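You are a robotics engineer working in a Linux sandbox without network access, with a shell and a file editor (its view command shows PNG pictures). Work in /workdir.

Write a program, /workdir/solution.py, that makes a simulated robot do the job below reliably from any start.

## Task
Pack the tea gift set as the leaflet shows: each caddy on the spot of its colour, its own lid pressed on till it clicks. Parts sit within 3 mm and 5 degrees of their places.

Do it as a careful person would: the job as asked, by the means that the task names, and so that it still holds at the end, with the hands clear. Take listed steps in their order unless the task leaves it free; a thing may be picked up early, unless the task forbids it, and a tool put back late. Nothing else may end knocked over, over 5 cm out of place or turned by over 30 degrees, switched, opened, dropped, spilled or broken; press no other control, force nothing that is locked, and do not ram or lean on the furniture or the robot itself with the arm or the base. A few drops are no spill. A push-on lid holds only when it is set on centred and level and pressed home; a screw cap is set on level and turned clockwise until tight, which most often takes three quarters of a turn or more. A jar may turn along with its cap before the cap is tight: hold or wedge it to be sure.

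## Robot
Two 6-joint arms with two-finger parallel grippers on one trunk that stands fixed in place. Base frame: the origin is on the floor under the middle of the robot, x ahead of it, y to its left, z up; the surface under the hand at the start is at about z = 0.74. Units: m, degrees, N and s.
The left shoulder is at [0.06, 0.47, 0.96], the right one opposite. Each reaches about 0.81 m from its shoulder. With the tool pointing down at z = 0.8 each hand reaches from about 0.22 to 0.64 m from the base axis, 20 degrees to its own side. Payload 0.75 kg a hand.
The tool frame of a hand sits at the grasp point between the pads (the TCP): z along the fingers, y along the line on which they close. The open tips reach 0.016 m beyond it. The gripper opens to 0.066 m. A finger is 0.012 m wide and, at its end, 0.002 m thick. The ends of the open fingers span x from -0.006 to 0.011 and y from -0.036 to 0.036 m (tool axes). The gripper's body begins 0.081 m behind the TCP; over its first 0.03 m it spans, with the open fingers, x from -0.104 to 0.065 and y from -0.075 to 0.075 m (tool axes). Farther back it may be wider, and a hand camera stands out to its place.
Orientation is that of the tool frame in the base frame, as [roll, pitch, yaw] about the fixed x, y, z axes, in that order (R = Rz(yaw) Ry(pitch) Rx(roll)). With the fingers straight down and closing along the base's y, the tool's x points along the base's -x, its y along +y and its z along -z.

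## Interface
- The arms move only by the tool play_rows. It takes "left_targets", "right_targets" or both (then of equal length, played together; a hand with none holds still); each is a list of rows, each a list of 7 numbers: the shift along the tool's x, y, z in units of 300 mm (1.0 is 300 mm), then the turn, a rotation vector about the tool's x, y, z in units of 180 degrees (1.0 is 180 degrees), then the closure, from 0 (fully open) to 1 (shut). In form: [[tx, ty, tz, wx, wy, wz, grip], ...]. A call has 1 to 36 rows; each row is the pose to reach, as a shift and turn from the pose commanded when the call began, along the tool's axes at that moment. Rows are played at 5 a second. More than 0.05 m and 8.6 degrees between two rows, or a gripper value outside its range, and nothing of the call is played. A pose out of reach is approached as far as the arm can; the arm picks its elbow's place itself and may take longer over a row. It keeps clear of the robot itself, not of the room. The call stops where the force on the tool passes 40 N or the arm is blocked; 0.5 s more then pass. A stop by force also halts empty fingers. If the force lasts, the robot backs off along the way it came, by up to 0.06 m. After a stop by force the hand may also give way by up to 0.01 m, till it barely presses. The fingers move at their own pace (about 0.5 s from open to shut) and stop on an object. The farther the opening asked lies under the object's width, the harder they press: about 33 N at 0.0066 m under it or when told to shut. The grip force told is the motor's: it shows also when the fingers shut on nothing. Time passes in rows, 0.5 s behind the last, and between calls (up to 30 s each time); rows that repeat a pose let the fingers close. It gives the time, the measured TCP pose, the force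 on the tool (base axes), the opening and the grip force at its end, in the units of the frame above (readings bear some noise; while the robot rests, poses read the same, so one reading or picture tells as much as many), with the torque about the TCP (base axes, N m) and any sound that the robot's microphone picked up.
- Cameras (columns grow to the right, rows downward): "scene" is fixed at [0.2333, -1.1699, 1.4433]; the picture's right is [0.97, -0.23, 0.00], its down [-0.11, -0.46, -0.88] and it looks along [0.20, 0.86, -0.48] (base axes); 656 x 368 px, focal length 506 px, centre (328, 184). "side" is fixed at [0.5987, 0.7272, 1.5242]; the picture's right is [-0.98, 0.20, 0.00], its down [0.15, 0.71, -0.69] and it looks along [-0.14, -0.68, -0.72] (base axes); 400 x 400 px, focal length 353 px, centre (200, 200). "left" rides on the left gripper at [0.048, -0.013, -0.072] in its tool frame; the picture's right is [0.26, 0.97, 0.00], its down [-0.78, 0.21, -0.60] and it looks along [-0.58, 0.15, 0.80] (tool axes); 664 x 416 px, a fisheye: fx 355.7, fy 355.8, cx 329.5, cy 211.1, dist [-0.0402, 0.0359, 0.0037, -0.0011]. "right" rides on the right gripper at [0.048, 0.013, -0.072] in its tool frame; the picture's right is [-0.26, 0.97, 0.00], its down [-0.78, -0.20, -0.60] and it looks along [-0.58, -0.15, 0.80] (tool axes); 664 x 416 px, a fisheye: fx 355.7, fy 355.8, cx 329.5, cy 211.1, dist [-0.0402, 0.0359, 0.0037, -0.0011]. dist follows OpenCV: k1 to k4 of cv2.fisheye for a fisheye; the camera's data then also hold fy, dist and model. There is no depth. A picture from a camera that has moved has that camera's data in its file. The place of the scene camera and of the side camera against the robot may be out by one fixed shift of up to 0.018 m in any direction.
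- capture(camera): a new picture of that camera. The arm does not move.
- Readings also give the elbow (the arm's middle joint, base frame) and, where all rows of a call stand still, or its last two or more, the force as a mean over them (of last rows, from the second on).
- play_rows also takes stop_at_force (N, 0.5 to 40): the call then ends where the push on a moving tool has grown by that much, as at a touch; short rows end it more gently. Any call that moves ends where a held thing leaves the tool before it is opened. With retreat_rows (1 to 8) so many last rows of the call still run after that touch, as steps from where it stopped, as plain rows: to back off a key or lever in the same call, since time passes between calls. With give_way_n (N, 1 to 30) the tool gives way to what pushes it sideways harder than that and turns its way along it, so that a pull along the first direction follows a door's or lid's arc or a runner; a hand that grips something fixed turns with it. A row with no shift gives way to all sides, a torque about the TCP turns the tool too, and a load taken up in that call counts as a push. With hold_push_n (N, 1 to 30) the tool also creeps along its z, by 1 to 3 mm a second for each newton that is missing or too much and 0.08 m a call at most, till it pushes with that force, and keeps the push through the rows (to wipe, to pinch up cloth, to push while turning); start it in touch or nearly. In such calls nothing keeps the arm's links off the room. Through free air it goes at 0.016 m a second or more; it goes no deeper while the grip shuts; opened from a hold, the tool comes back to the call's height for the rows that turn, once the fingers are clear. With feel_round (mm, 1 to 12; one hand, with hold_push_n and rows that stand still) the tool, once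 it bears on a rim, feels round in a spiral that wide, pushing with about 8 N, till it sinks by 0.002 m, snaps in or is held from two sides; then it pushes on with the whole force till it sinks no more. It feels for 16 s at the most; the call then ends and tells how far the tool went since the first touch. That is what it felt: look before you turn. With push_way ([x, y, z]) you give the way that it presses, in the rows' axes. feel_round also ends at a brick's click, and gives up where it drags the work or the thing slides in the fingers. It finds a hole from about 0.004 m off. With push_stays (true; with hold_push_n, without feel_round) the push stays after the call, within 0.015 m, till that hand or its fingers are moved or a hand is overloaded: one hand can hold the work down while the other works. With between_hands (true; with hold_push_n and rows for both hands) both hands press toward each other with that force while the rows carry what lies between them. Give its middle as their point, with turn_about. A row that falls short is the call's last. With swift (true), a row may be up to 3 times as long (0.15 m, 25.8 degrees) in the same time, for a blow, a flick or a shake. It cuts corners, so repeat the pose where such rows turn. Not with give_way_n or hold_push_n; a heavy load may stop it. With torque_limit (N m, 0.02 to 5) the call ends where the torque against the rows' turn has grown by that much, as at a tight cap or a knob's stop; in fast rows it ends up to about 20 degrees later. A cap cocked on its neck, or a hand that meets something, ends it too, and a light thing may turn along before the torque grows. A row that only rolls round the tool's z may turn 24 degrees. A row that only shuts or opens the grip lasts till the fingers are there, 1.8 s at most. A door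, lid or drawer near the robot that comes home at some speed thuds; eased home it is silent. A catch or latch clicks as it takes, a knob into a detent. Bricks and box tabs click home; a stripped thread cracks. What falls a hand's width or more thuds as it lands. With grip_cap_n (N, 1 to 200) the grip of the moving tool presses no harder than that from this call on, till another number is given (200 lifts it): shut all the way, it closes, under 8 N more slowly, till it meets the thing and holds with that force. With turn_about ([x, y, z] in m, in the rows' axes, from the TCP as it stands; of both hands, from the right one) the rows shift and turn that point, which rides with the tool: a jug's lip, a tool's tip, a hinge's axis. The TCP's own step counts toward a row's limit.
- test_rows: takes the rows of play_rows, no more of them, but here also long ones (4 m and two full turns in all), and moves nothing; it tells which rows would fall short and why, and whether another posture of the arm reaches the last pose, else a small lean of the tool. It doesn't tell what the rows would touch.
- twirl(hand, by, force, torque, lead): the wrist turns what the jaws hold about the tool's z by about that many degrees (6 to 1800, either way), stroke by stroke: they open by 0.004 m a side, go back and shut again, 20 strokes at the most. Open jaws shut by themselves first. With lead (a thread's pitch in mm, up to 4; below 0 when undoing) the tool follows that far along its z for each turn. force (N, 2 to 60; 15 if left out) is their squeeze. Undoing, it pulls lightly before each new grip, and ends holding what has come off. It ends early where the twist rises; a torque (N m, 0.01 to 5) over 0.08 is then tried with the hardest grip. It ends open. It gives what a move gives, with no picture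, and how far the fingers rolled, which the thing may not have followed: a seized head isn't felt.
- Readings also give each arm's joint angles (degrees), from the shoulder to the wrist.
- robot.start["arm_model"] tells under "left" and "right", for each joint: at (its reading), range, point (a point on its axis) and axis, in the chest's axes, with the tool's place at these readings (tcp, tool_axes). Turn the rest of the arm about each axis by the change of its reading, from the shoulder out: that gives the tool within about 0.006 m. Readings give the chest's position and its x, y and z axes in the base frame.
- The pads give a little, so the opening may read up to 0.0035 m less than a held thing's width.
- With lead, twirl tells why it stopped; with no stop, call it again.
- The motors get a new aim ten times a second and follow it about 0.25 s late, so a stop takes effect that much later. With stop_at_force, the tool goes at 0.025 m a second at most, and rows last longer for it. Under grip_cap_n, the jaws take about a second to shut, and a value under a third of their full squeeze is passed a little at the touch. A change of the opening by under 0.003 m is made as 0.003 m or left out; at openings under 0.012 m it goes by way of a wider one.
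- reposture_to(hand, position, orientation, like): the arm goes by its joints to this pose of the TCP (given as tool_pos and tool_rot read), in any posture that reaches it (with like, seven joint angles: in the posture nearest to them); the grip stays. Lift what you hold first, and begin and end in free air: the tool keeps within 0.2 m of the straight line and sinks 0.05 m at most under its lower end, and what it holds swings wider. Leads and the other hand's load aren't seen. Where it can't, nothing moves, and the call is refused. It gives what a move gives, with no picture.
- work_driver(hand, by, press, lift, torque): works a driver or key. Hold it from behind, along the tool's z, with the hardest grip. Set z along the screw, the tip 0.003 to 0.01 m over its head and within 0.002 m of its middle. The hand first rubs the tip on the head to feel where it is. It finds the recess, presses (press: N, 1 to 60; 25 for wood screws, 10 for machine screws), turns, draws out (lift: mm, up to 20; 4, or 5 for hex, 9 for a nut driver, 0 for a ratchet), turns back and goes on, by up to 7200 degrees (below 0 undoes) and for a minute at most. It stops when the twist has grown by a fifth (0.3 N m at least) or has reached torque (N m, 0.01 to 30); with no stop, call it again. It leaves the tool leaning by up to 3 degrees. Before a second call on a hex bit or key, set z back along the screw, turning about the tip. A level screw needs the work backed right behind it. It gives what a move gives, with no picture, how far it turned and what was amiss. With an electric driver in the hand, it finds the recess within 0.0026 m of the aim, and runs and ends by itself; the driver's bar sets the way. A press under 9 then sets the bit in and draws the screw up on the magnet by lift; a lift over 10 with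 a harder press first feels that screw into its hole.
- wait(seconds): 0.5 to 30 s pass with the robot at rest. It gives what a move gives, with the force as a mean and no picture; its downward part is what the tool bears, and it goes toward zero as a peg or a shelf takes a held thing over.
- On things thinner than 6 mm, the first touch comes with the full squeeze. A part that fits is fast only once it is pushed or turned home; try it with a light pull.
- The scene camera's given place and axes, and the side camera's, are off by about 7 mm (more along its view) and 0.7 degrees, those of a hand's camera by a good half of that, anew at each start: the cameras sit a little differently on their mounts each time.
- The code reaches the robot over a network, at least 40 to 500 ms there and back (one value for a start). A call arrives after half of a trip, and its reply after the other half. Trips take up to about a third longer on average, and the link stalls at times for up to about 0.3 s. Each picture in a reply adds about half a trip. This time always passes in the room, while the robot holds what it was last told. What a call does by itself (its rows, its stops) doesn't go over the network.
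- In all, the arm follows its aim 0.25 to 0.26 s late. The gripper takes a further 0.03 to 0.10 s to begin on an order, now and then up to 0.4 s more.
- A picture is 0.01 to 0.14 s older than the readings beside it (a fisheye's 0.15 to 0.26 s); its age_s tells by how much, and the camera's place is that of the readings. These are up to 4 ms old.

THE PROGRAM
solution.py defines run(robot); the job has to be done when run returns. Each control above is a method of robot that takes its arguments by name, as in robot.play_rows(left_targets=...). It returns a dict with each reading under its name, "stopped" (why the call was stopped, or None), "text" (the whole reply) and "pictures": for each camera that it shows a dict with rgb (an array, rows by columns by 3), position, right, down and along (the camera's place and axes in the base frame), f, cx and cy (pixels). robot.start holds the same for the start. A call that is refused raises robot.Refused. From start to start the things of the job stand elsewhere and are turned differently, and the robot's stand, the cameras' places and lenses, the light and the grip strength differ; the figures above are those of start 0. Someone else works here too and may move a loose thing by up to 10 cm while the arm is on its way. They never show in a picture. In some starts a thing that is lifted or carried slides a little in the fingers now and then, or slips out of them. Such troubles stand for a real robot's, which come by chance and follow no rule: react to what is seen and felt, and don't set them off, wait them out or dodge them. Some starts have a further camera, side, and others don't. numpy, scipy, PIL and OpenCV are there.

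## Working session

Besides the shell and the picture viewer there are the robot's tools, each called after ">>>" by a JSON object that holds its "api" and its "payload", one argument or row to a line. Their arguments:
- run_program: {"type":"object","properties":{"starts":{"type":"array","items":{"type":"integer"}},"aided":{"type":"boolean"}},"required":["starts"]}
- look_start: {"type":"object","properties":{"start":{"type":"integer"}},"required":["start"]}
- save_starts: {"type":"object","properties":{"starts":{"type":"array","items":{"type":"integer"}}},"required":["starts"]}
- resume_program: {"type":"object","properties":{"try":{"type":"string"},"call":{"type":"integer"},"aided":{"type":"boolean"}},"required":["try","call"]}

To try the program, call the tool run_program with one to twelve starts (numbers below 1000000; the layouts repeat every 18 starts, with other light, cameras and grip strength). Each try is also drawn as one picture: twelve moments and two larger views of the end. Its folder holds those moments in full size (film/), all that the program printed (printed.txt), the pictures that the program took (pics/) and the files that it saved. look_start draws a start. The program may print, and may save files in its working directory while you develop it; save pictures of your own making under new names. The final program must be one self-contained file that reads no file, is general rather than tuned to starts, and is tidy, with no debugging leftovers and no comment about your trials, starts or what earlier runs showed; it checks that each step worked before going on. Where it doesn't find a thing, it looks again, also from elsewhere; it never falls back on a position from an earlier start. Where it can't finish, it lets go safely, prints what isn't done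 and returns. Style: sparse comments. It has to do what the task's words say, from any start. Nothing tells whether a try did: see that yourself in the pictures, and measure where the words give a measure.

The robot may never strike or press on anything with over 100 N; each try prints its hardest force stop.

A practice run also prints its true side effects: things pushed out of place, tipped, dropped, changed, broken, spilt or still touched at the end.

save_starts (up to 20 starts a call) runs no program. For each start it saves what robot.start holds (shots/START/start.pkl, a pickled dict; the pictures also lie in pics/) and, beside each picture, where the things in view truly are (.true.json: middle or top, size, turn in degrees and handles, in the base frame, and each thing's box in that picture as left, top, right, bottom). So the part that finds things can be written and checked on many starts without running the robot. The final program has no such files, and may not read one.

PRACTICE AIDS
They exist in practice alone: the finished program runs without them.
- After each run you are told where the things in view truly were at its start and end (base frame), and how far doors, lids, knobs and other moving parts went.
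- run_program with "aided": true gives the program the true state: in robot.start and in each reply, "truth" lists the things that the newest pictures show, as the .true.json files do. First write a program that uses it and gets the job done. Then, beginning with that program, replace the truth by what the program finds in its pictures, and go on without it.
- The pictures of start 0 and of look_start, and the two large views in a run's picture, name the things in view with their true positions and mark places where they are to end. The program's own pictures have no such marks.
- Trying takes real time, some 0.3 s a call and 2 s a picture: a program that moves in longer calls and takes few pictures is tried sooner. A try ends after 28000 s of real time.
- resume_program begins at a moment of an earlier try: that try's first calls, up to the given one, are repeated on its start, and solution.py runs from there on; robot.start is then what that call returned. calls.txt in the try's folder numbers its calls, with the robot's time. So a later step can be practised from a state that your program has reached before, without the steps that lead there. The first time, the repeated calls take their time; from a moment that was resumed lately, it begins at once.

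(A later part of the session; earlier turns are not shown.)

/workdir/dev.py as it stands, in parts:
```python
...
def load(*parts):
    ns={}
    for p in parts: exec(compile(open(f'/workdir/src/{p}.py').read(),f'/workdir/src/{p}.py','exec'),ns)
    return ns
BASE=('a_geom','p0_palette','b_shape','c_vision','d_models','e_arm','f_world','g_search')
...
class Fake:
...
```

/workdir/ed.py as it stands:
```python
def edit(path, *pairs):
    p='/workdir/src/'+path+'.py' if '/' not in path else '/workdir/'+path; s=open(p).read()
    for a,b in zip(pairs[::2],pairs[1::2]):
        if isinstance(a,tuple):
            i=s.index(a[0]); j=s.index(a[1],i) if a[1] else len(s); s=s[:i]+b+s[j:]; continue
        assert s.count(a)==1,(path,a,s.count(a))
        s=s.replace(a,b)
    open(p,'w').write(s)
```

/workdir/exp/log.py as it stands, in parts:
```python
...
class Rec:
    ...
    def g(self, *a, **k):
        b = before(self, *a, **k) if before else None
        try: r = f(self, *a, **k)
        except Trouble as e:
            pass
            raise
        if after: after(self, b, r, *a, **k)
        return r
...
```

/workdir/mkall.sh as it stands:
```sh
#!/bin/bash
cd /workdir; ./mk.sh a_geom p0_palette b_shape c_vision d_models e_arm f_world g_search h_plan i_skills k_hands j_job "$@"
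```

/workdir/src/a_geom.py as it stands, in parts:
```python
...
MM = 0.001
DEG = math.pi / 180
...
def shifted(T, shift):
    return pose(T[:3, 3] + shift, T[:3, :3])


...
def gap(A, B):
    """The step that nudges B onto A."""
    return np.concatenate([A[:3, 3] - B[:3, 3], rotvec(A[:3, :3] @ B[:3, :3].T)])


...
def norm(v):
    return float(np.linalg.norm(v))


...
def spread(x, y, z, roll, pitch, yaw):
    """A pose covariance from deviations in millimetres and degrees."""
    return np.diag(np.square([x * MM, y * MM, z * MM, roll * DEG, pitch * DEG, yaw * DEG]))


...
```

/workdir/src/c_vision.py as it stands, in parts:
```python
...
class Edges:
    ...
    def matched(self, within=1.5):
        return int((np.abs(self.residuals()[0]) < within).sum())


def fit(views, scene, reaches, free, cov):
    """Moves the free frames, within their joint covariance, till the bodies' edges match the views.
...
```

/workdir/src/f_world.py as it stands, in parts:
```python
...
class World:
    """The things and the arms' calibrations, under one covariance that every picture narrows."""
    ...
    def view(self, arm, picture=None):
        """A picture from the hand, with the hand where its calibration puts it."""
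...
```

```bash
cd /workdir; cat src/k_hands.py; cat exp/log.py; cat replay.py; cat t28.py; cat pic.py
```

```text
# ---------------------------------------------------------------- picking and placing

def aligned(kind, target, T):
    """The pose that looks the same as target and is nearest to T."""
    if kind.round:
        return pose(target[:3, 3], swing(T[:3, 2], target[:3, 2]) @ T[:3, :3])
    return target if target[:3, 0] @ T[:3, 0] > 0 else target @ pose(R=rot_z(180))


def misplacement(thing, target):
    """How far a thing is from a place: across, in height at its highest end, and in degrees."""
    T = thing.world
    home = aligned(thing.kind, target.world, T)
    off = apply(T, thing.shape.middle) - apply(home, thing.shape.middle)
    size = thing.shape.high[:2]
    return norm(off[:2]), off[2] + np.abs(T[2, :2]) @ size * (not thing.kind.round), norm(gap(T, home)[3:]) / DEG


def pinched(kind, T):
    """A pose in the hand's frame after the closing fingers have centred the thing."""
    if kind in HOLDERS:
        grip, turn = PAD, swing(T[:3, 1], [0, np.sign(T[1, 1]), 0])
        return pose(grip + turn @ (T[:3, 3] - grip) * [1, 0, 1], turn @ T[:3, :3])
    origin, axis = (T[:3, 3], T[:3, 2]) if kind.round else (apply(T, [0, 0, 0.1003]), T[:3, 0])
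    grip, turn = origin + axis * (axis @ (PAD - origin)), swing(axis, axis * [1, 0, 1])
    return pose(grip * [1, 0, 1] + turn @ (T[:3, 3] - grip), turn @ T[:3, :3])


def slide_spread(thing, amount=1.0):
    """How a held thing may have slid and swung about the pads."""
    carry = np.eye(6)
    carry[:3, 3:] = np.cross(np.eye(3), thing.T[:3, 3] - PAD).T
    stiff = 0.4 if thing.kind in HOLDERS else 1.5
    return amount ** 2 * carry @ spread(2, 0.3, 2, stiff, 4, stiff) @ carry.T


class Handler(Scout):
    """Picks things up and sets them down, watching them all the while."""

    def watch(self, arm, thing):
        """Looks at a loose thing; whatever has gone from its place is marked as lost."""
        self.loosen(thing, rest_spread(self, thing.kind, thing.T, 1.5 if thing.kind.round else 0.4) / 2)
        view = self.look(arm)
        if thing.share < 0.6:
            self.loosen(thing, rest_spread(self, thing.kind, thing.T, 8))
            self.learn(view)
        for other in self.things:
            near = other.kind in self.wanted and not other.packed and norm(other.centre - view.eye) < 0.25
            other.lost |= near and other.expected > 60 and other.share < 0.15
        thing.lost = thing.share < 0.4
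        must(not any(other.lost for other in self.things if other.expected or other is thing), "something has moved")

    def inspect(self, arm, thing):
        """Looks at a flat thing from the side, where its length shows."""
        toward = heading(thing.centre - arm.shoulder)
        turn = min((-40, 0, 40), key=lambda turn: abs(rot_z(toward + turn)[:, 0] @ thing.T[:3, 0]))
        if self.visit(arm, thing.centre, 0.22 if thing.kind is LONG else 0.17, turn, 5, 0, 0.09):
            self.watch(arm, thing)

    def pick(self, thing, hop):
        arm, width, hold = hop.arm, hop.grip.width, inv(thing.T) @ hop.hand
        if thing.kind in HOLDERS:
            self.inspect(arm, thing)
        top = apply(thing.T, thing.shape.skin(0.05))[:, 2].max()
        depth = (top - apply(hop.hand, TIP)[:, 2].min() + 5 * MM) / -hop.hand[2, 2]
        far = backed(hop.hand, min(depth + 0.03, 0.075))
        far[2, 3] += max(0.0, MAT_Z + 0.07 - apply(far, TIP)[:, 2].min())
        arm.grip = closure(OPEN if thing.kind.round else opening_for(width) + 0.015)
        self.travel(arm, reachable(arm, far))
        self.watch(arm, thing)
        self.confirm(arm, thing, hold, width)
        arm.grip, arm.low = closure(opening_for(width)), True
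        must(arm.move(reachable(arm, backed(thing.T @ hold, min(depth, 0.05)))), "the approach was stopped")
        self.watch(arm, thing)
        self.confirm(arm, thing, hold, width)
        must(arm.settle(thing.T @ hold, 1.3 * MM, 1.5 * MM), "the approach was stopped")
        must(norm(arm.miss(thing.T @ hold)) < 4 * MM, "the fingers met something")
        arm.jaws(width - 0.008)
        must(abs(arm.width - width) < min(7 * MM, 0.8 * width), f"the fingers missed the {thing.kind.name}")
        rise, thing.origin = rise_for(thing.kind, over_tray(self.tray, thing.centre[:2])), thing.T
        thing.T, thing.parent, thing.packed = pinched(thing.kind, inv(arm.hand.T) @ thing.T), arm.hand, False
        arm.held, arm.span = thing, arm.width
        self.reset(thing, slide_spread(thing, 0.4))
        must(arm.move(reachable(arm, shifted(arm.hand.T, rise * UP)), 0.012), "the lift was stopped")
        arm.low = False
        self.check_hold(arm)

    def confirm(self, arm, thing, hold, width):
        """Makes sure that a planned grip still has room."""
        hand = thing.T @ hold
        room = Obstacles(self.standing(thing)).slack(hand, *hand_skin(opening_for(width)))
        must(arm.joints(hand) is not None and room > -1 * MM, f"the {thing.kind.name} needs another grip")

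    def check_hold(self, arm):
        """Sees how the thing now sits in the fingers, also with the other hand's camera if that is at hand."""
        thing, helper = arm.held, self.other(arm)
        must(arm.holds(), f"the {thing.kind.name} has slipped out")
        self.loosen(thing, slide_spread(thing, 0.3))
        for eye in [arm] * (thing.kind not in HOLDERS) + [helper] * (helper not in self.parked):
            self.follow_slide(arm, self.look(eye))
            must(thing.share > 0.25, f"the {thing.kind.name} isn't seen in the hand")

    def follow_slide(self, arm, view):
        """A slide in the fingers is believed only if it fits the picture much better."""
        thing = arm.held
        starts = [thing.T]
        if thing.share < 0.6:
            view.weigh()
            slides = np.array([pose(PAD + [x, 0, z], rot_y(turn)) @ pose(-PAD) @ thing.T
                               for x, z in lattice((-0.02, -0.02), (0.021, 0.021), 0.004) for turn in range(-40, 41, 4)])
            starts.append(slides[agreement([view], thing.shape, arm.hand.T @ slides).argmax()])
        for T in starts:
            slid = Thing(thing.kind, T, arm.hand)
            scene = [slid, *(other for other in self.scene(view) if other is not thing)]
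            edges = fit([view], scene, {slid: 25}, [slid], slide_spread(slid, 2))[0][0]
            if edges.matched() > max(1.2 * thing.matched + 5, 0.55 * edges.expected):
                thing.T = slid.T
                self.reset(thing, slide_spread(thing, 0.5))
                self.learn(view)

    def over(self, arm, target, height):
        """The hand's pose that has its load at a height over the target."""
        thing = arm.held
        return shifted(aligned(thing.kind, target.world, thing.world), height * UP) @ inv(thing.T)

    def carry(self, arm, target, rise):
        """Brings the held thing over the target, in a stance from which it can be set down."""
        thing = arm.held
        for _ in range(3):
            obstacles = Obstacles(self.standing())
            hand = stance(arm, thing.kind, target.world, inv(thing.T), arm.width, rise, obstacles)[1]
            must(hand is not None, f"the {thing.kind.name} can't be set down in this grip")
            self.travel(arm, shifted(hand, rise * UP))
            if not thing.kind.round and arm.holds():
                self.assist(arm)
            self.check_hold(arm)
            hand = self.over(arm, target, 0)
            if arm.joints(hand) is not None and obstacles.slack(hand, *hand_skin(opening_for(arm.width))) > -1 * MM:
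                return
        raise Trouble(f"the {thing.kind.name} keeps sliding")

    def line_up(self, arm, target, height, within):
        for _ in range(3):
            must(arm.settle(self.over(arm, target, height), within, 1.5 * MM), "the descent was stopped")
            self.check_hold(arm)
            if arm.miss(self.over(arm, target, height))[0] < 1.3 * within:
                break

    def lowered(self, arm, target, height):
        """Like over, but keeping the fine turn of the wrist."""
        marks = arm.marks().mean(0)
        return shifted(arm.hand.T, apply(self.over(arm, target, height), marks) - apply(arm.hand.T, marks))

    def set_down(self, arm, target, within):
        self.line_up(arm, target, 5 * MM, 2.5 * MM)
        must(arm.settle(self.over(arm, target, -1 * MM), within, 2.2 * MM, free=False), "the descent was stopped")

    def slot_in(self, arm, target, above, entered):
        thing = arm.held
        self.line_up(arm, target, above, 0.9 * MM)
        must(arm.move(self.lowered(arm, target, entered), 0.004, free=False), "the descent was stopped")
        self.check_hold(arm)
        must(misplacement(thing, target)[1] < entered + 6 * MM, f"the {thing.kind.name} doesn't go in")
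        must(arm.press(self.over(arm, target, 0), 4, thing.T[:3, 3]), "the descent was stopped")
        arm.rest()

    def press_on(self, arm, target):
        """Presses a lid on till it clicks, and leaves the caddy right on its spot."""
        self.line_up(arm, target, 12.5 * MM, 0.8 * MM)
        lid, home = arm.held, self.lowered(arm, target, 0)
        arm.sounds = ""
        for force in (12, 20, 27):
            if arm.clicked() or not arm.press(home, force, lid.T[:3, 3]):
                break
        must(arm.clicked(), f"the {lid.kind.name} doesn't click")
        arm.rest()

    def place(self, arm, target, final):
        kind = arm.held.kind
        self.carry(arm, target, rise_for(kind, final))
        arm.low = True
        if final and kind.family == "lid":
            self.press_on(arm, target)
        elif kind in HOLDERS:
            self.slot_in(arm, target, *((0.035, 0.022) if final else (0.016, 0.005)))
        elif final and kind is COVER:
            self.slot_in(arm, target, 0.037, 0.022)
        else:
            self.set_down(arm, target, 1 * MM if final else 3 * MM)
        self.release(arm, target)

    def deliver(self, arm, target, final):
        """Sets the held thing down, trying again as long as it stays in the hand."""
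        for _ in range(2):
            try:
                return self.place(arm, target, final)
            except Trouble:
                self.recover(arm)
                if not arm.held:
                    raise
        self.place(arm, target, final)

    def set_aside(self, arm):
        """Puts the held thing down where there is room, or else back where it was."""
        thing, obstacles = arm.held, Obstacles(self.standing())
        targets = [thing.origin]
        if thing.kind.round:
            places = free_places(self, thing)[0]
            places = places[np.argsort(np.abs(np.linalg.norm(places - arm.shoulder, axis=1) - 0.47))][:40]
            targets = [pose(place) for place in places] + list(lying_poses(thing.kind, self, places[:6, :2])[::5])
        for T in targets:
            if stance(arm, thing.kind, T, inv(thing.T), arm.width, rise_for(thing.kind, False), obstacles)[1] is not None:
                return self.deliver(arm, Frame(T), False)
        raise Trouble(f"the {thing.kind.name} can't be put down")

    def release(self, arm, target):
        thing, T = arm.held, arm.held.world
        arm.jaws(opening_for(arm.width + 2 * MM))
        thing.parent, arm.held = None, None
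        thing.T = aligned(thing.kind, target.world, T)
        thing.T[:2, 3] = T[:2, 3]
        self.reset(thing, spread(1.5, 1.5, 2, 2, 2, 1) if tilt_of(T) < 45 else spread(5, 5, 2, 8, 8, 8))
        self.withdraw(arm)
        for eye in (arm, self.other(arm)):
            if eye not in self.parked:
                self.look(eye)

    def withdraw(self, arm):
        must(arm.move(reachable(arm, backed(arm.hand.T, 0.05)), 0.012), "the hand can't draw back")
        arm.low = False

    def recover(self, arm):
        """After a trouble: gives up a lost load, and gets the hand and what it holds into free air."""
        if arm.held and not arm.holds():
            thing, arm.held = arm.held, None
            thing.T, thing.parent, thing.lost = thing.world, None, True
        if arm.low and arm.held:
            arm.move(reachable(arm, shifted(arm.hand.T, 0.035 * UP)), 0.012, free=False)
        elif arm.low:
            arm.jaws(min(OPEN, arm.width + 0.016))
            self.withdraw(arm)
        arm.low = False

    def tidy(self):
        """Gets both hands empty and into free air."""
        for arm in self.arms:
            self.recover(arm)
            if arm.held:
                self.set_aside(arm)


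# ---- dev only
import pickle, os, re, time, traceback
np.set_printoptions(precision=1, suppress=True, linewidth=200)
START = int((re.findall(r'start(\d+)', os.getcwd()) or [0])[-1])
import sys
def tag(name):
    f=sys._getframe(2); N=[]
    while f: N.append(f.f_code.co_name); f=f.f_back
    return (name,*[n for n in N[::-1] if n in ('survey','search','pick','place','recover','inspect','watch','travel','settle','jaws','check_hold','carry','line_up','press','rest','release','withdraw','park','sync','sits','assist')])
class Rec:
    def __init__(s, r): s.r, s.start, s.log, s.truth, s.t = r, r.start, [], {}, 0
    def __getattr__(s, n):
        def call(**k):
            try: rep = getattr(s.r, n)(**k)
            except s.r.Refused as e:
                say('REFUSED', n, e); raise
            s.log.append((n, k, {**rep, 'tag': tag(n), 'pictures': {c: {a: b for a, b in p.items() if a != 'rgb'} for c, p in (rep.get('pictures') or {}).items()}}))
            s.t = rep.get('time', s.t)
            if rep.get('truth'): s.truth = rep['truth']
            if rep.get('stopped'): say('STOP', n, rep['stopped'])
            extra = [l for l in rep['text'].split('\n') if not re.match(r'\s*(time|left[_ ]|right[_ ]|chest|picture|truth|(left|right) joints allow|$)', l)]
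            if extra and n != 'capture': say('TEXT', ' | '.join(extra)[:160])
            return rep
        return call if n != 'Refused' else s.r.Refused
OUT = open('dev.txt', 'w') if 'NOFILE' not in globals() else None
def say(*a):
    line = f'[{POS.i if "POS" in globals() else len(REC.log)} {REC.t:.0f}s] ' + ' '.join(map(str, a))
    if OUT: OUT.write(line + '\n'); OUT.flush()
    else: print(line)
def mmdeg(g): return np.r_[g[:3] / MM, g[3:] / DEG].round(1)
def wrap(cls, name, after=None, before=None):
    f = getattr(cls, name)
    def g(self, *a, **k):
        b = before(self, *a, **k) if before else None
        try: r = f(self, *a, **k)
        except Trouble as e:
            pass
            raise
        if after: after(self, b, r, *a, **k)
        return r
    setattr(cls, name, g)
def truth_gap(w, th):
    C = [t for t in REC.truth or [] if all(x in t['name'] for x in th.kind.name.split()) and ('lid' in t['name']) == (th.kind.family == 'lid')]
    if not C: return ''
    o = w.tray.T[:3, 3] + 0; true = np.array([.54 + .05 * round((o[0] - .54) / .05), -.02 + .05 * round((o[1] + .02) / .05), MAT_Z])
    c = apply(inv(w.tray.T), th.centre) + true; t = min(C, key=lambda t: norm(t['centre'] - c))
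    return f"est-true {((c - t['centre']) / MM).round(1)} tilt {tilt_of(th.world):.1f}/{t['tilt']}"
def held_state(w, b, r, arm):
    th = arm.held; say(' hold', f'{th.matched}/{th.expected}', 'moved', mmdeg(gap(th.T, b)), f'w {arm.width * 1e3:.1f}', truth_gap(w, th))
def released(w, b, r, arm, target):
    say(' released', f'{b.matched}/{b.expected}', 'off', mmdeg(gap(b.T, aligned(b.kind, target.world, b.T))), truth_gap(w, b))
wrap(Handler, 'pick', before=lambda w, th, hop: say('PICK', th.kind.name, hop.arm.side, f'lean {180 - tilt_of(hop.grip.T):.0f} x {hop.grip.T[0, 3] * 1e3:.0f} cost {hop.cost:.1f}', 'final' if hop.final else f'relay {(hop.target[:3, 3] * 1e3).round()}', 'at', (th.centre * 1e3).round(), 'q', (hop.arm.joints(hop.hand) / DEG).round()))
wrap(Handler, 'watch', before=lambda w, arm, th: th.T, after=lambda w, b, r, arm, th: say(' watch', f'{th.matched}/{th.expected}', 'moved', mmdeg(gap(th.T, b)), truth_gap(w, th)))
wrap(Handler, 'check_hold', before=lambda w, arm: arm.held.T, after=held_state)
wrap(Handler, 'release', before=lambda w, arm, t: arm.held, after=released)
wrap(Packer, 'read_tray', after=lambda w, b, r: say('MAT', mmdeg(gap(w.mat.T, w.tray.T @ pose([-.055, 0, 0]))), w.colours, 'worst', sorted([(truth_gap(w, t), t.kind.name) for t in w.things if t.kind in w.wanted and truth_gap(w, t)], key=lambda e: -max(abs(float(x)) for x in re.findall(r'-?[\d.]+', e[0].split('[')[1].split(']')[0])))[:3]))
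wrap(Packer, 'finish', before=lambda w: say('FINISH', 'unfilled', [p.kind.name for p in w.unfilled()], 'failures', sum(p.failures for s in w.steps for p in s)))
wrap(Packer, 'sits', after=lambda w, b, r, th, goal: say('SITS' if r else 'NOT SEATED', th.kind.name, np.array(misplacement(th, goal)) * [1e3, 1e3, 1], truth_gap(w, th)))
_must = must
def must(c, o):
    if not c: say('TROUBLE', o)
    _must(c, o)
wrap(Scout, 'discover', before=lambda w, *a: (set(t for t in w.things if not t.lost), time.process_time()), after=lambda w, b, r, *a: say('FOUND', [(t.kind.name[:8], *(t.centre[:2] * 1e3).round().astype(int).tolist(), round(tilt_of(t.T))) for t in w.things if t not in b[0] and not t.lost and t.kind in w.wanted], 'missing', [k.name for k in w.missing()], f'{time.process_time() - b[1]:.0f}s'))
wrap(Arm, 'settle', before=lambda a, *x, **k: len(REC.log), after=lambda a, b, r, T, *x, **k: say('  settle', len(REC.log) - b, np.array(a.miss(T)) / MM, mmdeg(gap(a.hand.T, T))[3:]))
wrap(Scout, 'assist', after=lambda w, b, r, arm: say(' assist', r, (w.other(arm).hand.T[:3, 3] * 1e3).round()))
wrap(Arm, 'press', after=lambda a, b, r, T, F, p: say('  press', F, mmdeg(gap(a.hand.T, T)), 'F', a.reply.get(a.side + '_mean force'), 'q', (a.q / DEG).round()))
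wrap(Arm, 'rest', before=lambda a: a.hand.T, after=lambda a, b, r: say('  rest', mmdeg(gap(a.hand.T, b))))
wrap(Arm, 'jaws', before=lambda a, o: a.hand.T, after=lambda a, b, r, o: say('  jaws', f'{o * 1e3:.0f} -> {a.width * 1e3:.1f}', a.reply[a.side + '_finger_force'], mmdeg(gap(a.hand.T, b))))
_run = run
def run(robot):
    global REC
    REC = Rec(robot)
    try: _run(REC)
    except Exception:
        say('CRASH', ' / '.join(l.strip() for l in traceback.format_exc().split('\n') if 'File' in l or l[:1] not in ' ')[-700:]); print('CRASH')
    finally:
        if OUT: pickle.dump((robot.start, REC.log), open('calls.pkl', 'wb'))
"""Replays a run's calls offline. own=True uses the run's own solution.py, else the current src."""
import pickle,glob,os,sys,re,numpy as np,cv2
from dev import drawv
from mont import montage
class End(BaseException): pass
def tag(name):
    f=sys._getframe(2); N=[]
    while f: N.append(f.f_code.co_name); f=f.f_back
    N=[n for n in N[::-1] if n in ('survey','search','pick','place','recover','inspect','watch','travel','settle','jaws','check_hold','carry','line_up','press','rest','release','withdraw','park','sync','sits','assist')]
    return (name,*N)
class Replay:
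    class Refused(Exception): pass
    def __init__(s,run,upto=10**9):
        s.start,s.log=pickle.load(open(run+'/calls.pkl','rb')); s.i=0; s.upto=upto; s.own=True; s.seen=[]; s.tags=[l[2].get('tag') for l in s.log]
        s.files={}; fs=sorted(f for f in glob.glob(run+'/pics/*.png') if not os.path.basename(f).startswith('000')); fs.sort(key=lambda f:int(os.path.basename(f).split('_')[0])); k=0
        for i,(n,kw,rep) in enumerate(s.log):
            for c in rep['pictures']: s.files[i,c]=fs[k]; k+=1
    def reply(s,i):
        n,kw,rep=s.log[i]
        return {**rep,'pictures':{c:{**p,'rgb':cv2.imread(s.files[i,c])[:,:,::-1].copy()} for c,p in rep['pictures'].items()}}
    def __getattr__(s,name):
        def call(**k):
            t=tag(name)
            if s.own: s.seen.append(t)
            elif s.i<len(s.log) and s.tags[s.i]!=t:
                same=[j for j in range(s.i-1,max(s.i-8,0),-1) if s.tags[j]==t]
                ahead=[j for j in range(s.i,min(s.i+14,len(s.log))) if s.tags[j]==t]
                if same and all(x[0]==t[0] or x[1:3]==t[1:3] for x in s.tags[same[0]:s.i]) and len({x[1:3] for x in s.tags[same[0]:s.i]})==1:
                    return s.reply(max(j for j in range(s.i) if s.log[j][0]==name))
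                if not ahead: print('DIVERGED at',s.i+1,t,s.tags[s.i]); raise End
                s.i=ahead[0]
            if s.i>=min(len(s.log),s.upto): raise End
            if s.log[s.i][0]!=name: print('DIVERGED at',s.i+1,name,s.log[s.i][0]); raise End
            s.i+=1; return s.reply(s.i-1)
        return call
def namespace(run,own=True,extra=('exp/log.py',)):
    ns={'NOFILE':1}
    if own: src=open(run+'/solution.py').read()
    else: src=''.join(open(f'/workdir/src/{p}.py').read() for p in open('/workdir/mkall.sh').read().split('mk.sh')[1].split('"')[0].split())+''.join(open('/workdir/'+e).read() for e in extra)
    cwd=os.getcwd(); os.chdir(run); open('/tmp/replayed.py','w').write(src)
    exec(compile(src,'/tmp/replayed.py','exec'),ns); os.chdir(cwd)
    return ns
def play(run,upto=10**9,own=True,draw=(),quiet=True,ns=None,hook=None,scale=1.5):
    ns=ns or namespace(run,own); R=Replay(run,upto); shots={}; box={}
    if not own:
        R.own=False
        if R.tags[0] is None:
            if not os.path.exists(run+'/tags.pkl'):
                n0=namespace(run); n0['say']=lambda *a:None; n0['print']=lambda *a:None; R0=Replay(run)
                try: n0['run'](R0)
                except End: pass
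                pickle.dump(R0.seen,open(run+'/tags.pkl','wb'))
            R.tags=pickle.load(open(run+'/tags.pkl','rb')); R.log=R.log[:len(R.tags)]
    ns['POS']=R
    if quiet: ns['say']=lambda *a:None
    W=ns['World']; learn=W.learn; init=W.__init__
    def init2(self,*a): box['w']=self; init(self,*a)
    def learn2(self,view,*a,**k):
        r=learn(self,view,*a,**k); box['view']=view
        if R.i in draw: shots[R.i]=drawv(view,getattr(view,'edges',[]),scale)
        if hook: hook(R.i,self,view)
        return r
    W.learn=learn2; W.__init__=init2
    try: ns['run'](R)
    except End: pass
    W.learn=learn; W.__init__=init
    return ns,box.get('w'),box.get('view'),shots
if __name__=='__main__':
    run=sys.argv[1]; draw=[int(a) for a in sys.argv[2].split(',')]; own='cur' not in sys.argv
    ns,w,v,shots=play(run,max(draw),own,draw,quiet='say' not in sys.argv,scale=1.5 if len(draw)<=4 else 1)
    montage(list(shots.values()),2 if len(shots)<=4 else 3,'v/r.png',1.0,list(shots))
from replay import *
from dev import *
globals().update(load(*BASE))
np.set_printoptions(precision=1,suppress=True,linewidth=200)
def mmdeg(g): return np.r_[g[:3] / MM, g[3:] / DEG].round(1)
ims=[]
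for run in sys.argv[1:]:
    R=Replay(run); w=World(R)
    for arm in w.arms:
        v=w.view(arm,R.start['pictures'][arm.side]); w.fit_camera(v); c0=arm.camera.copy(); print(run,arm.side,'start',mmdeg(gap(c0,arm.mount)))
        G=[]; V=[]
        for i,(n,k,rep) in enumerate(R.log[:46]):
            if n=='play_rows': arm.read(rep)
            if n=='capture' and k['camera']==arm.side:
                arm.camera=arm.mount.copy(); v=w.view(arm,R.reply(i)['pictures'][arm.side])
                e,_=fit([v], [], {finger: 40 for finger in v.fingers}, [v.frame], spread(3, 3, 3, 0.35, 0.35, 0.35)); G.append([*mmdeg(gap(v.frame.T,arm.mount)),sum(x.matched() for x in e),sum(x.expected for x in e),arm.width*1e3])
        G=np.array(G); print('   median',np.median(G,0),'std',G.std(0)); ims.append(drawv(v,e,1))
montage(ims[:4],2,'v/r.png',1.0)
"""python pic.py run call,call,... -> v/r.png raw pictures of these calls"""
import sys,cv2,numpy as np
from replay import Replay
from mont import montage
R=Replay(sys.argv[1]); C=[int(a) for a in sys.argv[2].split(',')]
ims=[(255*(cv2.imread(next(f for (i,c),f in R.files.items() if i==k-1))/255.)**.7).astype(np.uint8) for k in C]
montage(ims,2 if len(C)<=4 else 3,'v/r.png',float(sys.argv[3]) if len(sys.argv)>3 else 1.0,C)
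```

```bash
cd /workdir; cat dev.py; ls shots | tr '\n' ' '; ls runs; cat mk.sh
```

```text
import pickle,numpy as np,cv2,glob,time,sys,os,json
np.set_printoptions(precision=4,suppress=True,linewidth=200)
def load(*parts):
    ns={}
    for p in parts: exec(compile(open(f'/workdir/src/{p}.py').read(),f'/workdir/src/{p}.py','exec'),ns)
    return ns
BASE=('a_geom','p0_palette','b_shape','c_vision','d_models','e_arm','f_world','g_search')
OFF={s:(0,0) for s in range(18)}; OFF.update({1:(0,-.05),3:(.05,0),16:(.05,0),6:(0,-.1),11:(0,-.1),7:(.05,-.1),17:(.05,.05)})
class Fake:
    def __init__(s,start): s.start=start
def drawv(view,edges=None,scale=1.5,gamma=0.75):
    im=cv2.resize((255*(view.raw[:,:,::-1]/255.)**gamma).astype(np.uint8),None,fx=scale,fy=scale,interpolation=cv2.INTER_CUBIC)
    for e in (edges if edges is not None else view.edges):
        if e.view is not view or not len(e.points): continue
        T=e.body.world; px=view.project(e.points@T[:3,:3].T+T[:3,3]); ok=np.zeros(len(px),int)
        ok[e.found]=1+(np.abs(e.residuals()[0])<1.5)
        for p,o in zip(px,ok): cv2.circle(im,tuple(np.round(((p+.5)*scale-.5)*16).astype(int)),int(12*scale),[(0,0,255),(0,255,255),(0,255,0)][o],-1,cv2.LINE_AA,4)
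    return im
0 1 10 11 12 13 14 15 16 17 2 3 4 5 6 7 8 9 002_start0
003_start0
003_start1
003_start17
003_start7
004_start0
004_start2
005_start0
006_start0
007_start0
008_start19
008_start21
009_start18
009_start19
009_start20
009_start22
009_start23
009_start24
009_start25
009_start26
009_start27
010_start1
011_start36
011_start54
011_start72
012_start36
013_start108
013_start36
013_start72
013_start90
014_start28
014_start29
014_start30
014_start31
014_start32
014_start33
015_start28
015_start33
016_start28
017_start28
018_start28
#!/bin/bash
# usage: mk.sh parts... (names in src/ or paths) -> solution.py
cd /workdir; : > solution.py
for p in "$@"; do if [ -f src/$p.py ]; then cat src/$p.py >> solution.py; else cat $p >> solution.py; fi; done
python -c "import ast;ast.parse(open('/workdir/solution.py').read())" && wc -l solution.py
```

```bash
cd /workdir; export OMP_NUM_THREADS=1; cat > t29.py <<'E'
from replay import *
from dev import *
globals().update(load(*BASE))
np.set_printoptions(precision=1,suppress=True,linewidth=200)
def mmdeg(g): return np.r_[g[:3] / MM, g[3:] / DEG].round(1)
starts=[(f'shot{k}',pickle.load(open(f'shots/{k}/start.pkl','rb'))) for k in range(18)]
for r in sorted(glob.glob('runs/01[45]*')):
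    starts.append((r,pickle.load(open(r+'/calls.pkl','rb'))[0]))
for name,st in starts:
    w=World(Fake(st))
    for arm in w.arms:
        v=w.view(arm,st['pictures'][arm.side]); res=[]
        t=time.time()
        for sh in [(0,0,0),(5,0,-5),(-5,0,5),(5,0,5),(-5,0,-5),(0,5,0),(0,-5,0)]:
            v.frame.T=shifted(arm.mount,np.multiply(sh,MM))
            e,_=fit([v], [], {finger: 40 for finger in v.fingers}, [v.frame], spread(4, 4, 4, 0.35, 0.35, 0.35))
            res.append((sum(x.matched(1) for x in e),sum(x.expected for x in e),mmdeg(gap(v.frame.T,arm.mount))))
        b=max(res,key=lambda r:r[0])
        print(name,arm.side,b,[r[0] for r in res],f'{time.time()-t:.1f}s')
E
python t29.py
```

```text
shot0 left (91, 96, array([-0.6,  2.2,  2.7, -0.2, -0. , -0. ])) [90, 91, 91, 91, 91, 91, 91] 0.3s
shot0 right (93, 96, array([ 3.2, -1.3, -2.5, -0.1,  0.2,  0.2])) [93, 93, 93, 93, 93, 93, 93] 0.3s
shot1 left (90, 93, array([-3.5, -4.8,  0.4, -0. , -0.1,  0.2])) [90, 90, 90, 43, 90, 90, 90] 0.3s
shot1 right (92, 96, array([ 2.9, -3.1, -1.3,  0.2,  0. ,  0.1])) [92, 91, 92, 92, 92, 92, 92] 0.3s
shot2 left (94, 96, array([ 1.8,  1.9,  0.3, -0.2, -0.2,  0.1])) [93, 94, 94, 93, 94, 94, 93] 0.3s
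shot2 right (94, 96, array([-4. , -2.8,  1.4, -0.1,  0. ,  0.3])) [93, 93, 93, 44, 94, 94, 94] 0.3s
shot3 left (92, 96, array([-0.6, -2.7,  4.3, -0.2, -0.1,  0. ])) [92, 92, 92, 92, 92, 92, 92] 0.3s
shot3 right (91, 95, array([-2.7, -1.7, -1.4,  0. , -0.2,  0.1])) [91, 91, 91, 44, 91, 91, 91] 0.3s
shot4 left (92, 95, array([ 2.3, -1.3, -4.3, -0.1,  0. ,  0.1])) [91, 92, 91, 92, 91, 91, 92] 0.5s
shot4 right (94, 95, array([-0.7, -0.5, -3. , -0.1,  0. , -0.1])) [94, 94, 94, 46, 94, 94, 94] 0.5s
shot5 left (89, 95, array([ 3.6,  1.4, -5.9, -0. , -0.2, -0.3])) [89, 89, 89, 89, 89, 89, 60] 0.5s
shot5 right (92, 96, array([-2.8,  1.7,  6.8,  0.2, -0.1, -0.5])) [91, 91, 91, 91, 92, 91, 91] 0.5s
shot6 left (88, 96, array([ 5.7,  1.1, -2.6,  0.2,  0. , -0.5])) [88, 88, 88, 88, 87, 88, 88] 0.5s
shot6 right (94, 95, array([-0. ,  3.9,  2. , -0.1,  0.2, -0. ])) [73, 94, 74, 94, 73, 94, 74] 0.4s
shot7 left (92, 96, array([-0.1,  2. ,  5.3, -0.2, -0.1, -0.1])) [92, 92, 92, 92, 92, 92, 92] 0.5s
shot7 right (91, 96, array([ 5.1,  1. ,  1. , -0.1,  0.1,  0. ])) [90, 90, 88, 91, 90, 89, 65] 0.4s
shot8 left (96, 96, array([-1.4, -0.1, -0.2,  0.1, -0.4,  0.3])) [96, 96, 96, 79, 96, 96, 96] 0.4s
shot8 right (90, 95, array([-1.8, -0.6, -3.8, -0.4, -0.2,  0.4])) [90, 90, 90, 89, 90, 90, 90] 0.3s
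shot9 left (95, 95, array([ 4.7, -0.5, -5.5, -0.1,  0.1,  0.2])) [95, 95, 95, 95, 95, 95, 95] 0.3s
shot9 right (90, 94, array([ 2.5,  0.7, -7.3,  0. , -0.2, -0.2])) [90, 90, 90, 90, 89, 90, 90] 0.4s
shot10 left (94, 96, array([-0.9, -1.5,  1.5, -0.2, -0.1,  0.1])) [94, 94, 94, 94, 94, 94, 94] 0.5s
shot10 right (92, 96, array([ 1. , -0.8, -1.8,  0. ,  0.4,  0. ])) [92, 92, 92, 92, 92, 92, 92] 0.4s
shot11 left (94, 95, array([ 2.9, -1.4, -7.2,  0. , -0.2, -0.2])) [94, 94, 94, 94, 94, 94, 94] 0.5s
shot11 right (89, 96, array([-1.4, -0.8, -0.3,  0.1,  0. , -0.5])) [89, 89, 89, 89, 89, 89, 89] 0.5s
shot12 left (95, 96, array([ 4.3,  0.9,  1.7,  0.2,  0.1, -0.2])) [95, 95, 95, 95, 95, 95, 95] 0.5s
shot12 right (95, 96, array([ 1.9, -4. , -1.6,  0.1, -0.1,  0.2])) [95, 95, 95, 95, 95, 95, 95] 0.3s
shot13 left (96, 96, array([-0.8, -1.7, -0.1, -0.1, -0.4,  0. ])) [94, 96, 94, 96, 94, 94, 96] 0.3s
shot13 right (94, 96, array([-2.1, -1.2,  1.2,  0.1, -0.3,  0.2])) [94, 94, 94, 94, 94, 94, 94] 0.3s
shot14 left (92, 96, array([-3.6, -1.1,  4.5, -0.1,  0.2,  0.2])) [92, 92, 92, 92, 92, 92, 92] 0.3s
shot14 right (94, 96, array([-0.8, -0.1,  0.6,  0.3,  0.1, -0.1])) [94, 94, 93, 94, 94, 94, 94] 0.4s
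shot15 left (95, 96, array([-0. ,  0.1,  0.8,  0. , -0.1,  0.2])) [95, 95, 95, 74, 95, 95, 95] 0.3s
shot15 right (90, 94, array([-6. , -0.9,  1.5, -0.1, -0.4,  0.2])) [90, 90, 90, 42, 90, 90, 90] 0.3s
shot16 left (89, 96, array([-1.8,  1.3,  3.2, -0.3,  0.1,  0.1])) [89, 89, 89, 89, 89, 89, 89] 0.4s
shot16 right (92, 95, array([ 0. , -0.3, -4.6,  0.1, -0.3,  0.1])) [91, 91, 91, 91, 91, 91, 92] 0.3s
shot17 left (95, 96, array([ 1.4,  0.9,  0.6,  0.1,  0. , -0.3])) [95, 95, 95, 95, 95, 95, 95] 0.3s
shot17 right (92, 96, array([-0.7,  1.5,  2.8, -0.3, -0.1,  0.1])) [92, 91, 91, 92, 91, 92, 91] 0.3s
runs/014_start28 left (93, 95, array([ 2.3, -3.6, -1.9, -0.2,  0.1,  0.2])) [93, 93, 93, 93, 93, 93, 93] 0.3s
runs/014_start28 right (91, 96, array([-1.2,  0. , -0.7,  0.2,  0.2,  0. ])) [91, 91, 91, 91, 90, 91, 90] 0.4s
runs/014_start29 left (93, 95, array([ 1. , -4.9,  2.2,  0.1,  0.2, -0.1])) [93, 93, 93, 93, 93, 93, 93] 0.3s
runs/014_start29 right (94, 96, array([-1.8, -4.9,  2.3,  0.2,  0.2,  0.1])) [94, 93, 94, 94, 94, 94, 94] 0.5s
runs/014_start30 left (91, 94, array([-5.7,  1. ,  1.4, -0.1, -0.4, -0.1])) [91, 91, 89, 41, 91, 90, 91] 0.5s
runs/014_start30 right (94, 96, array([ 2.3,  3.1,  1.6, -0. , -0.2,  0.2])) [93, 93, 93, 93, 94, 93, 93] 0.5s
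runs/014_start31 left (96, 96, array([-2.6,  2.1,  2.7, -0.2, -0.2, -0. ])) [96, 96, 96, 96, 96, 96, 96] 0.3s
runs/014_start31 right (94, 96, array([ 1.3, -2.8, -1.7,  0.1, -0.2,  0.2])) [94, 94, 94, 94, 94, 94, 94] 0.3s
runs/014_start32 left (92, 96, array([ 2.3,  0.2, -0.6,  0.1,  0.1, -0.5])) [91, 92, 91, 91, 92, 91, 92] 0.3s
runs/014_start32 right (90, 96, array([-0.3,  0.4,  0.9, -0.4,  0.1,  0.5])) [90, 90, 90, 90, 90, 90, 90] 0.3s
runs/014_start33 left (96, 96, array([-2.7, -0.6,  7.6, -0.1, -0.2,  0.1])) [96, 96, 96, 96, 96, 96, 96] 0.3s
runs/014_start33 right (89, 94, array([ 7. ,  2.8, -7.3,  0.1, -0.1,  0.1])) [78, 88, 77, 88, 18, 89, 77] 0.3s
runs/015_start28 left (93, 95, array([ 2.3, -3.6, -1.9, -0.2,  0.1,  0.2])) [93, 93, 93, 93, 93, 93, 93] 0.3s
runs/015_start28 right (91, 96, array([-1.2,  0. , -0.7,  0.2,  0.2,  0. ])) [91, 91, 91, 91, 90, 91, 90] 0.5s
runs/015_start33 left (96, 96, array([-2.7, -0.6,  7.6, -0.1, -0.2,  0.1])) [96, 96, 96, 96, 96, 96, 96] 0.5s
runs/015_start33 right (89, 94, array([ 7. ,  2.8, -7.3,  0.1, -0.1,  0.1])) [78, 88, 77, 88, 18, 89, 77] 0.4s
```

```bash
cd /workdir; export OMP_NUM_THREADS=1; cp -r src bak/src_b; python - <<'E'
from ed import edit
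edit('f_world', ('        fit([view], [], {finger: 40 for finger','    def absorb'), '''        fits = []
        for shift in [(0, 0, 0), *itertools.product((-4 * MM, 4 * MM), repeat=3)]:
            view.frame.T = shifted(view.arm.mount, shift)
            edges, _ = fit([view], [], dict.fromkeys(view.fingers, 40), [view.frame], spread(4, 4, 4, 0.35, 0.35, 0.35))
            fits.append((sum(edge.matched(1) for edge in edges) - norm(shift), view.frame.T))
        view.frame.T = view.arm.camera = max(fits, key=lambda f: f[0])[1]

''')
E
./mkall.sh exp/log.py
```

```text
2107 solution.py
```

>>> {"api": "run_program", "payload": {
  "starts": [33,28,36],
  "aided": true
}}

```text
start 33: the program ran to its end; ended at 1198 s after 571 calls; force stops 0; side effects: none; picture: runs/019_start33/film.png
truly, at the start (base frame, m): long divider middle [0.485, -0.22, 0.765], turned 0.0 degrees; short divider middle [0.33, -0.02, 0.765], turned -90.0 degrees; short divider middle [0.37, -0.02, 0.765], turned -90.0 degrees; short divider middle [0.41, -0.02, 0.765], turned -90.0 degrees; green tea caddy middle [0.626, 0.309, 0.778], turned 163.0 degrees; tea cup middle [0.605, 0.195, 0.773], turned -90.0 degrees; blue tea caddy middle [0.45, 0.285, 0.778], turned -174.0 degrees; tea cup middle [0.6, 0.474, 0.764], turned -10.0 degrees; orange tea caddy middle [0.309, 0.127, 0.778], turned 97.0 degrees; tea cup middle [0.445, 0.195, 0.773], turned -90.0 degrees; black tea caddy middle [0.351, 0.301, 0.778], turned -6.0 degrees; tea cup middle [0.365, 0.195, 0.773], turned -90.0 degrees; case cover middle [0.584, -0.363, 0.803], turned 176.0 degrees; green caddy lid middle [0.624, 0.392, 0.756], turned -88.0 degrees; blue caddy lid middle [0.525, 0.365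, 0.756], turned 90.0 degrees; orange caddy lid middle [0.524, 0.219, 0.756], turned -157.0 degrees
truly, at the end (base frame, m): long divider middle [0.54, -0.021, 0.773], turned 90.0 degrees; short divider middle [0.539, 0.045, 0.773], turned 0.0 degrees; short divider middle [0.54, -0.02, 0.773], turned 180.0 degrees; short divider middle [0.539, -0.087, 0.773], turned 180.0 degrees; green tea caddy middle [0.573, 0.079, 0.786], turned 134.0 degrees; tea cup middle [0.506, 0.013, 0.781], turned -111.0 degrees; blue tea caddy middle [0.573, 0.014, 0.786], turned -114.0 degrees; tea cup middle [0.506, -0.12, 0.781], turned -136.0 degrees; orange tea caddy middle [0.571, -0.052, 0.786], turned 68.0 degrees; tea cup middle [0.506, -0.053, 0.781], turned -74.0 degrees; black tea caddy middle [0.572, -0.119, 0.786], turned -51.0 degrees; tea cup middle [0.506, 0.078, 0.781], turned -90.0 degrees; case cover middle [0.539, -0.021, 0.811], turned -90.0 degrees; green caddy lid middle [0.573, 0.079, 0.812], turned -123.0 degrees; blue caddy lid middle [0.573, 0.014, 0.812], turned 147.0 degrees; orange caddy lid middle [0.571, -0.052, 0.812], turned -84.0 degrees

start 28: the program ran to its end; ended at 1172 s after 574 calls; force stops 0; side effects: none; picture: runs/019_start28/film.png
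truly, at the start (base frame, m): long divider middle [0.485, -0.22, 0.765], turned 0.0 degrees; short divider middle [0.33, -0.02, 0.765], turned -90.0 degrees; short divider middle [0.37, -0.02, 0.765], turned -90.0 degrees; short divider middle [0.41, -0.02, 0.765], turned -90.0 degrees; green tea caddy middle [0.651, 0.332, 0.778], turned -41.0 degrees; tea cup middle [0.662, 0.236, 0.773], turned 81.0 degrees; blue tea caddy middle [0.355, 0.122, 0.778], turned -80.0 degrees; tea cup middle [0.637, 0.424, 0.773], turned -153.0 degrees; orange tea caddy middle [0.518, 0.192, 0.778], turned 57.0 degrees; tea cup middle [0.408, 0.219, 0.773], turned 35.0 degrees; black tea caddy middle [0.307, 0.289, 0.778], turned -119.0 degrees; tea cup middle [0.326, 0.207, 0.773], turned 85.0 degrees; case cover middle [0.479, -0.442, 0.803], turned -136.0 degrees; green caddy lid middle [0.553, 0.365, 0.756], turned -45.0 degrees; blue caddy lid middle [0.445, 0.437, 0.754], turned 30.0 degrees; orange caddy lid middle [0.406, 0.328, 0.756], turned -13.0 degrees
truly, at the end (base frame, m): long divider middle [0.54, -0.019, 0.773], turned 90.0 degrees; short divider middle [0.541, -0.018, 0.773], turned 179.0 degrees; short divider middle [0.541, 0.047, 0.773], turned 180.0 degrees; short divider middle [0.54, -0.085, 0.773], turned 180.0 degrees; green tea caddy middle [0.573, 0.08, 0.786], turned -72.0 degrees; tea cup middle [0.508, 0.014, 0.781], turned 66.0 degrees; blue tea caddy middle [0.572, 0.016, 0.786], turned -95.0 degrees; tea cup middle [0.509, 0.08, 0.781], turned 177.0 degrees; orange tea caddy middle [0.573, -0.049, 0.786], turned 27.0 degrees; tea cup middle [0.508, -0.118, 0.781], turned 110.0 degrees; black tea caddy middle [0.575, -0.117, 0.786], turned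 -134.0 degrees; tea cup middle [0.508, -0.053, 0.781], turned 175.0 degrees; case cover middle [0.541, -0.018, 0.811], turned -90.0 degrees; green caddy lid middle [0.573, 0.08, 0.812], turned -76.0 degrees; blue caddy lid middle [0.572, 0.016, 0.812], turned -89.0 degrees; orange caddy lid middle [0.573, -0.049, 0.812], turned 32.0 degrees

start 36: the program ran to its end; ended at 1034 s after 523 calls; force stops 0; side effects: none; picture: runs/019_start36/film.png
truly, at the start (base frame, m): long divider middle [0.485, -0.22, 0.765], turned 0.0 degrees; short divider middle [0.33, -0.02, 0.765], turned -90.0 degrees; short divider middle [0.37, -0.02, 0.765], turned -90.0 degrees; short divider middle [0.41, -0.02, 0.765], turned -90.0 degrees; green tea caddy middle [0.518, 0.427, 0.778], turned -141.0 degrees; tea cup middle [0.639, 0.237, 0.773], turned 40.0 degrees; blue tea caddy middle [0.525, 0.28, 0.778], turned -90.0 degrees; tea cup middle [0.525, 0.195, 0.773], turned -90.0 degrees; orange tea caddy middle [0.619, 0.444, 0.775], turned 30.0 degrees; tea cup middle [0.431, 0.208, 0.773], turned 61.0 degrees; black tea caddy middle [0.423, 0.378, 0.778], turned -74.0 degrees; tea cup middle [0.31, 0.414, 0.773], turned 24.0 degrees; case cover middle [0.487, -0.41, 0.803], turned -1.0 degrees; green caddy lid middle [0.597, 0.329, 0.756], turned 73.0 degrees; blue caddy lid middle [0.325, 0.342, 0.756], turned -86.0 degrees; orange caddy lid middle [0.355, 0.186, 0.756], turned -81.0 degrees
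truly, at the end (base frame, m): long divider middle [0.539, -0.02, 0.773], turned 90.0 degrees; short divider middle [0.539, 0.046, 0.773], turned 0.0 degrees; short divider middle [0.539, -0.021, 0.773], turned -180.0 degrees; short divider middle [0.54, -0.087, 0.773], turned -180.0 degrees; green tea caddy middle [0.573, 0.079, 0.786], turned 174.0 degrees; tea cup middle [0.507, 0.012, 0.781], turned 9.0 degrees; blue tea caddy middle [0.573, 0.014, 0.786], turned 120.0 degrees; tea cup middle [0.506, -0.119, 0.781], turned 164.0 degrees; orange tea caddy middle [0.575, -0.051, 0.786], turned -61.0 degrees; tea cup middle [0.507, -0.053, 0.781], turned 19.0 degrees; black tea caddy middle [0.573, -0.118, 0.786], turned -134.0 degrees; tea cup middle [0.507, 0.079, 0.781], turned 60.0 degrees; case cover middle [0.539, -0.021, 0.811], turned 90.0 degrees; green caddy lid middle [0.573, 0.079, 0.812], turned 58.0 degrees; blue caddy lid middle [0.573, 0.014, 0.812], turned -177.0 degrees; orange caddy lid middle [0.575, -0.051, 0.812], turned -51.0 degrees
```

```bash
cd /workdir; cp -r src bak/src_c; for r in runs/019*; do echo $r; cat $r/printed.txt | head -5; grep -E "TROUBLE|NOT SEATED|STOP|CRASH|FINISH|MAT|TEXT" $r/dev.txt | cut -c1-170; done
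```

```text
runs/019_start28
[48 104s] MAT [-0.3 -0.4 -0.   0.   0.   0.1] ['green', 'blue', 'orange', 'black'] worst [('est-true [-0.9  0.3  4.8] tilt 2.5/0', 'cup'), ('est-true [-0.  -0.5 -1. ] til
[139 311s] NOT SEATED short divider [0.7 1.1 2. ] est-true [-0.5 -1.5 -9.8] tilt 1.8/6
[139 311s] TROUBLE the short divider doesn't sit in its place
[195 431s] NOT SEATED short divider [0.3 0.9 1.4] est-true [ 0.3 -1.  -0.9] tilt 1.4/0
[195 431s] TROUBLE the short divider doesn't sit in its place
[368 770s] TEXT heard: snap
[392 815s] TEXT heard: snap
[410 851s] TEXT heard: snap
[454 936s] TEXT heard: snap
[572 1160s] FINISH unfilled [] failures 2
runs/019_start33
[46 104s] MAT [-0.5 -0.4 -0.  -0.   0.   0.1] ['green', 'blue', 'orange', 'black'] worst [('est-true [ 0.   1.2 -0.3] tilt 87.8/87', 'cup'), ('est-true [-0.   0.7  0.2] t
[55 152s] STOP play_rows stopped in row 5 (right hand): the held thing left the tool; the commanded pose is now the measured one
[55 152s] TEXT stopped in row 5 (right hand): the held thing left the tool; the commanded pose is now the measured one
[55 152s] TROUBLE the lift was stopped
[120 284s] TROUBLE the long divider doesn't go in
[332 728s] TEXT heard: snap
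[351 767s] TEXT heard: snap
[380 819s] TEXT heard: snap
[422 901s] TEXT heard: snap
[429 921s] TROUBLE something has moved
[569 1186s] FINISH unfilled [] failures 2
runs/019_start36
[46 101s] MAT [-0.5 -0.1 -0.  -0.   0.   0. ] ['green', 'blue', 'orange', 'black'] worst [('est-true [-0.1  1.4  0.5] tilt 19.1/19', 'orange caddy'), ('est-true [ 0.  -0.
[64 170s] TROUBLE the long divider doesn't go in
[302 636s] TEXT heard: snap
[321 671s] TEXT heard: snap
[333 691s] TROUBLE the orange lid can't be set down in this grip
[333 691s] TROUBLE the orange lid can't be set down in this grip
[333 691s] TROUBLE the orange lid can't be set down in this grip
[361 742s] TEXT heard: snap
[379 772s] TEXT heard: snap
[453 904s] STOP play_rows stopped in row 8 (left hand): the held thing left the tool; the commanded pose is now the measured one
[453 904s] TEXT stopped in row 8 (left hand): the held thing left the tool; the commanded pose is now the measured one
[453 904s] TROUBLE the left arm was stopped on its way
[521 1022s] FINISH unfilled [] failures 2
```

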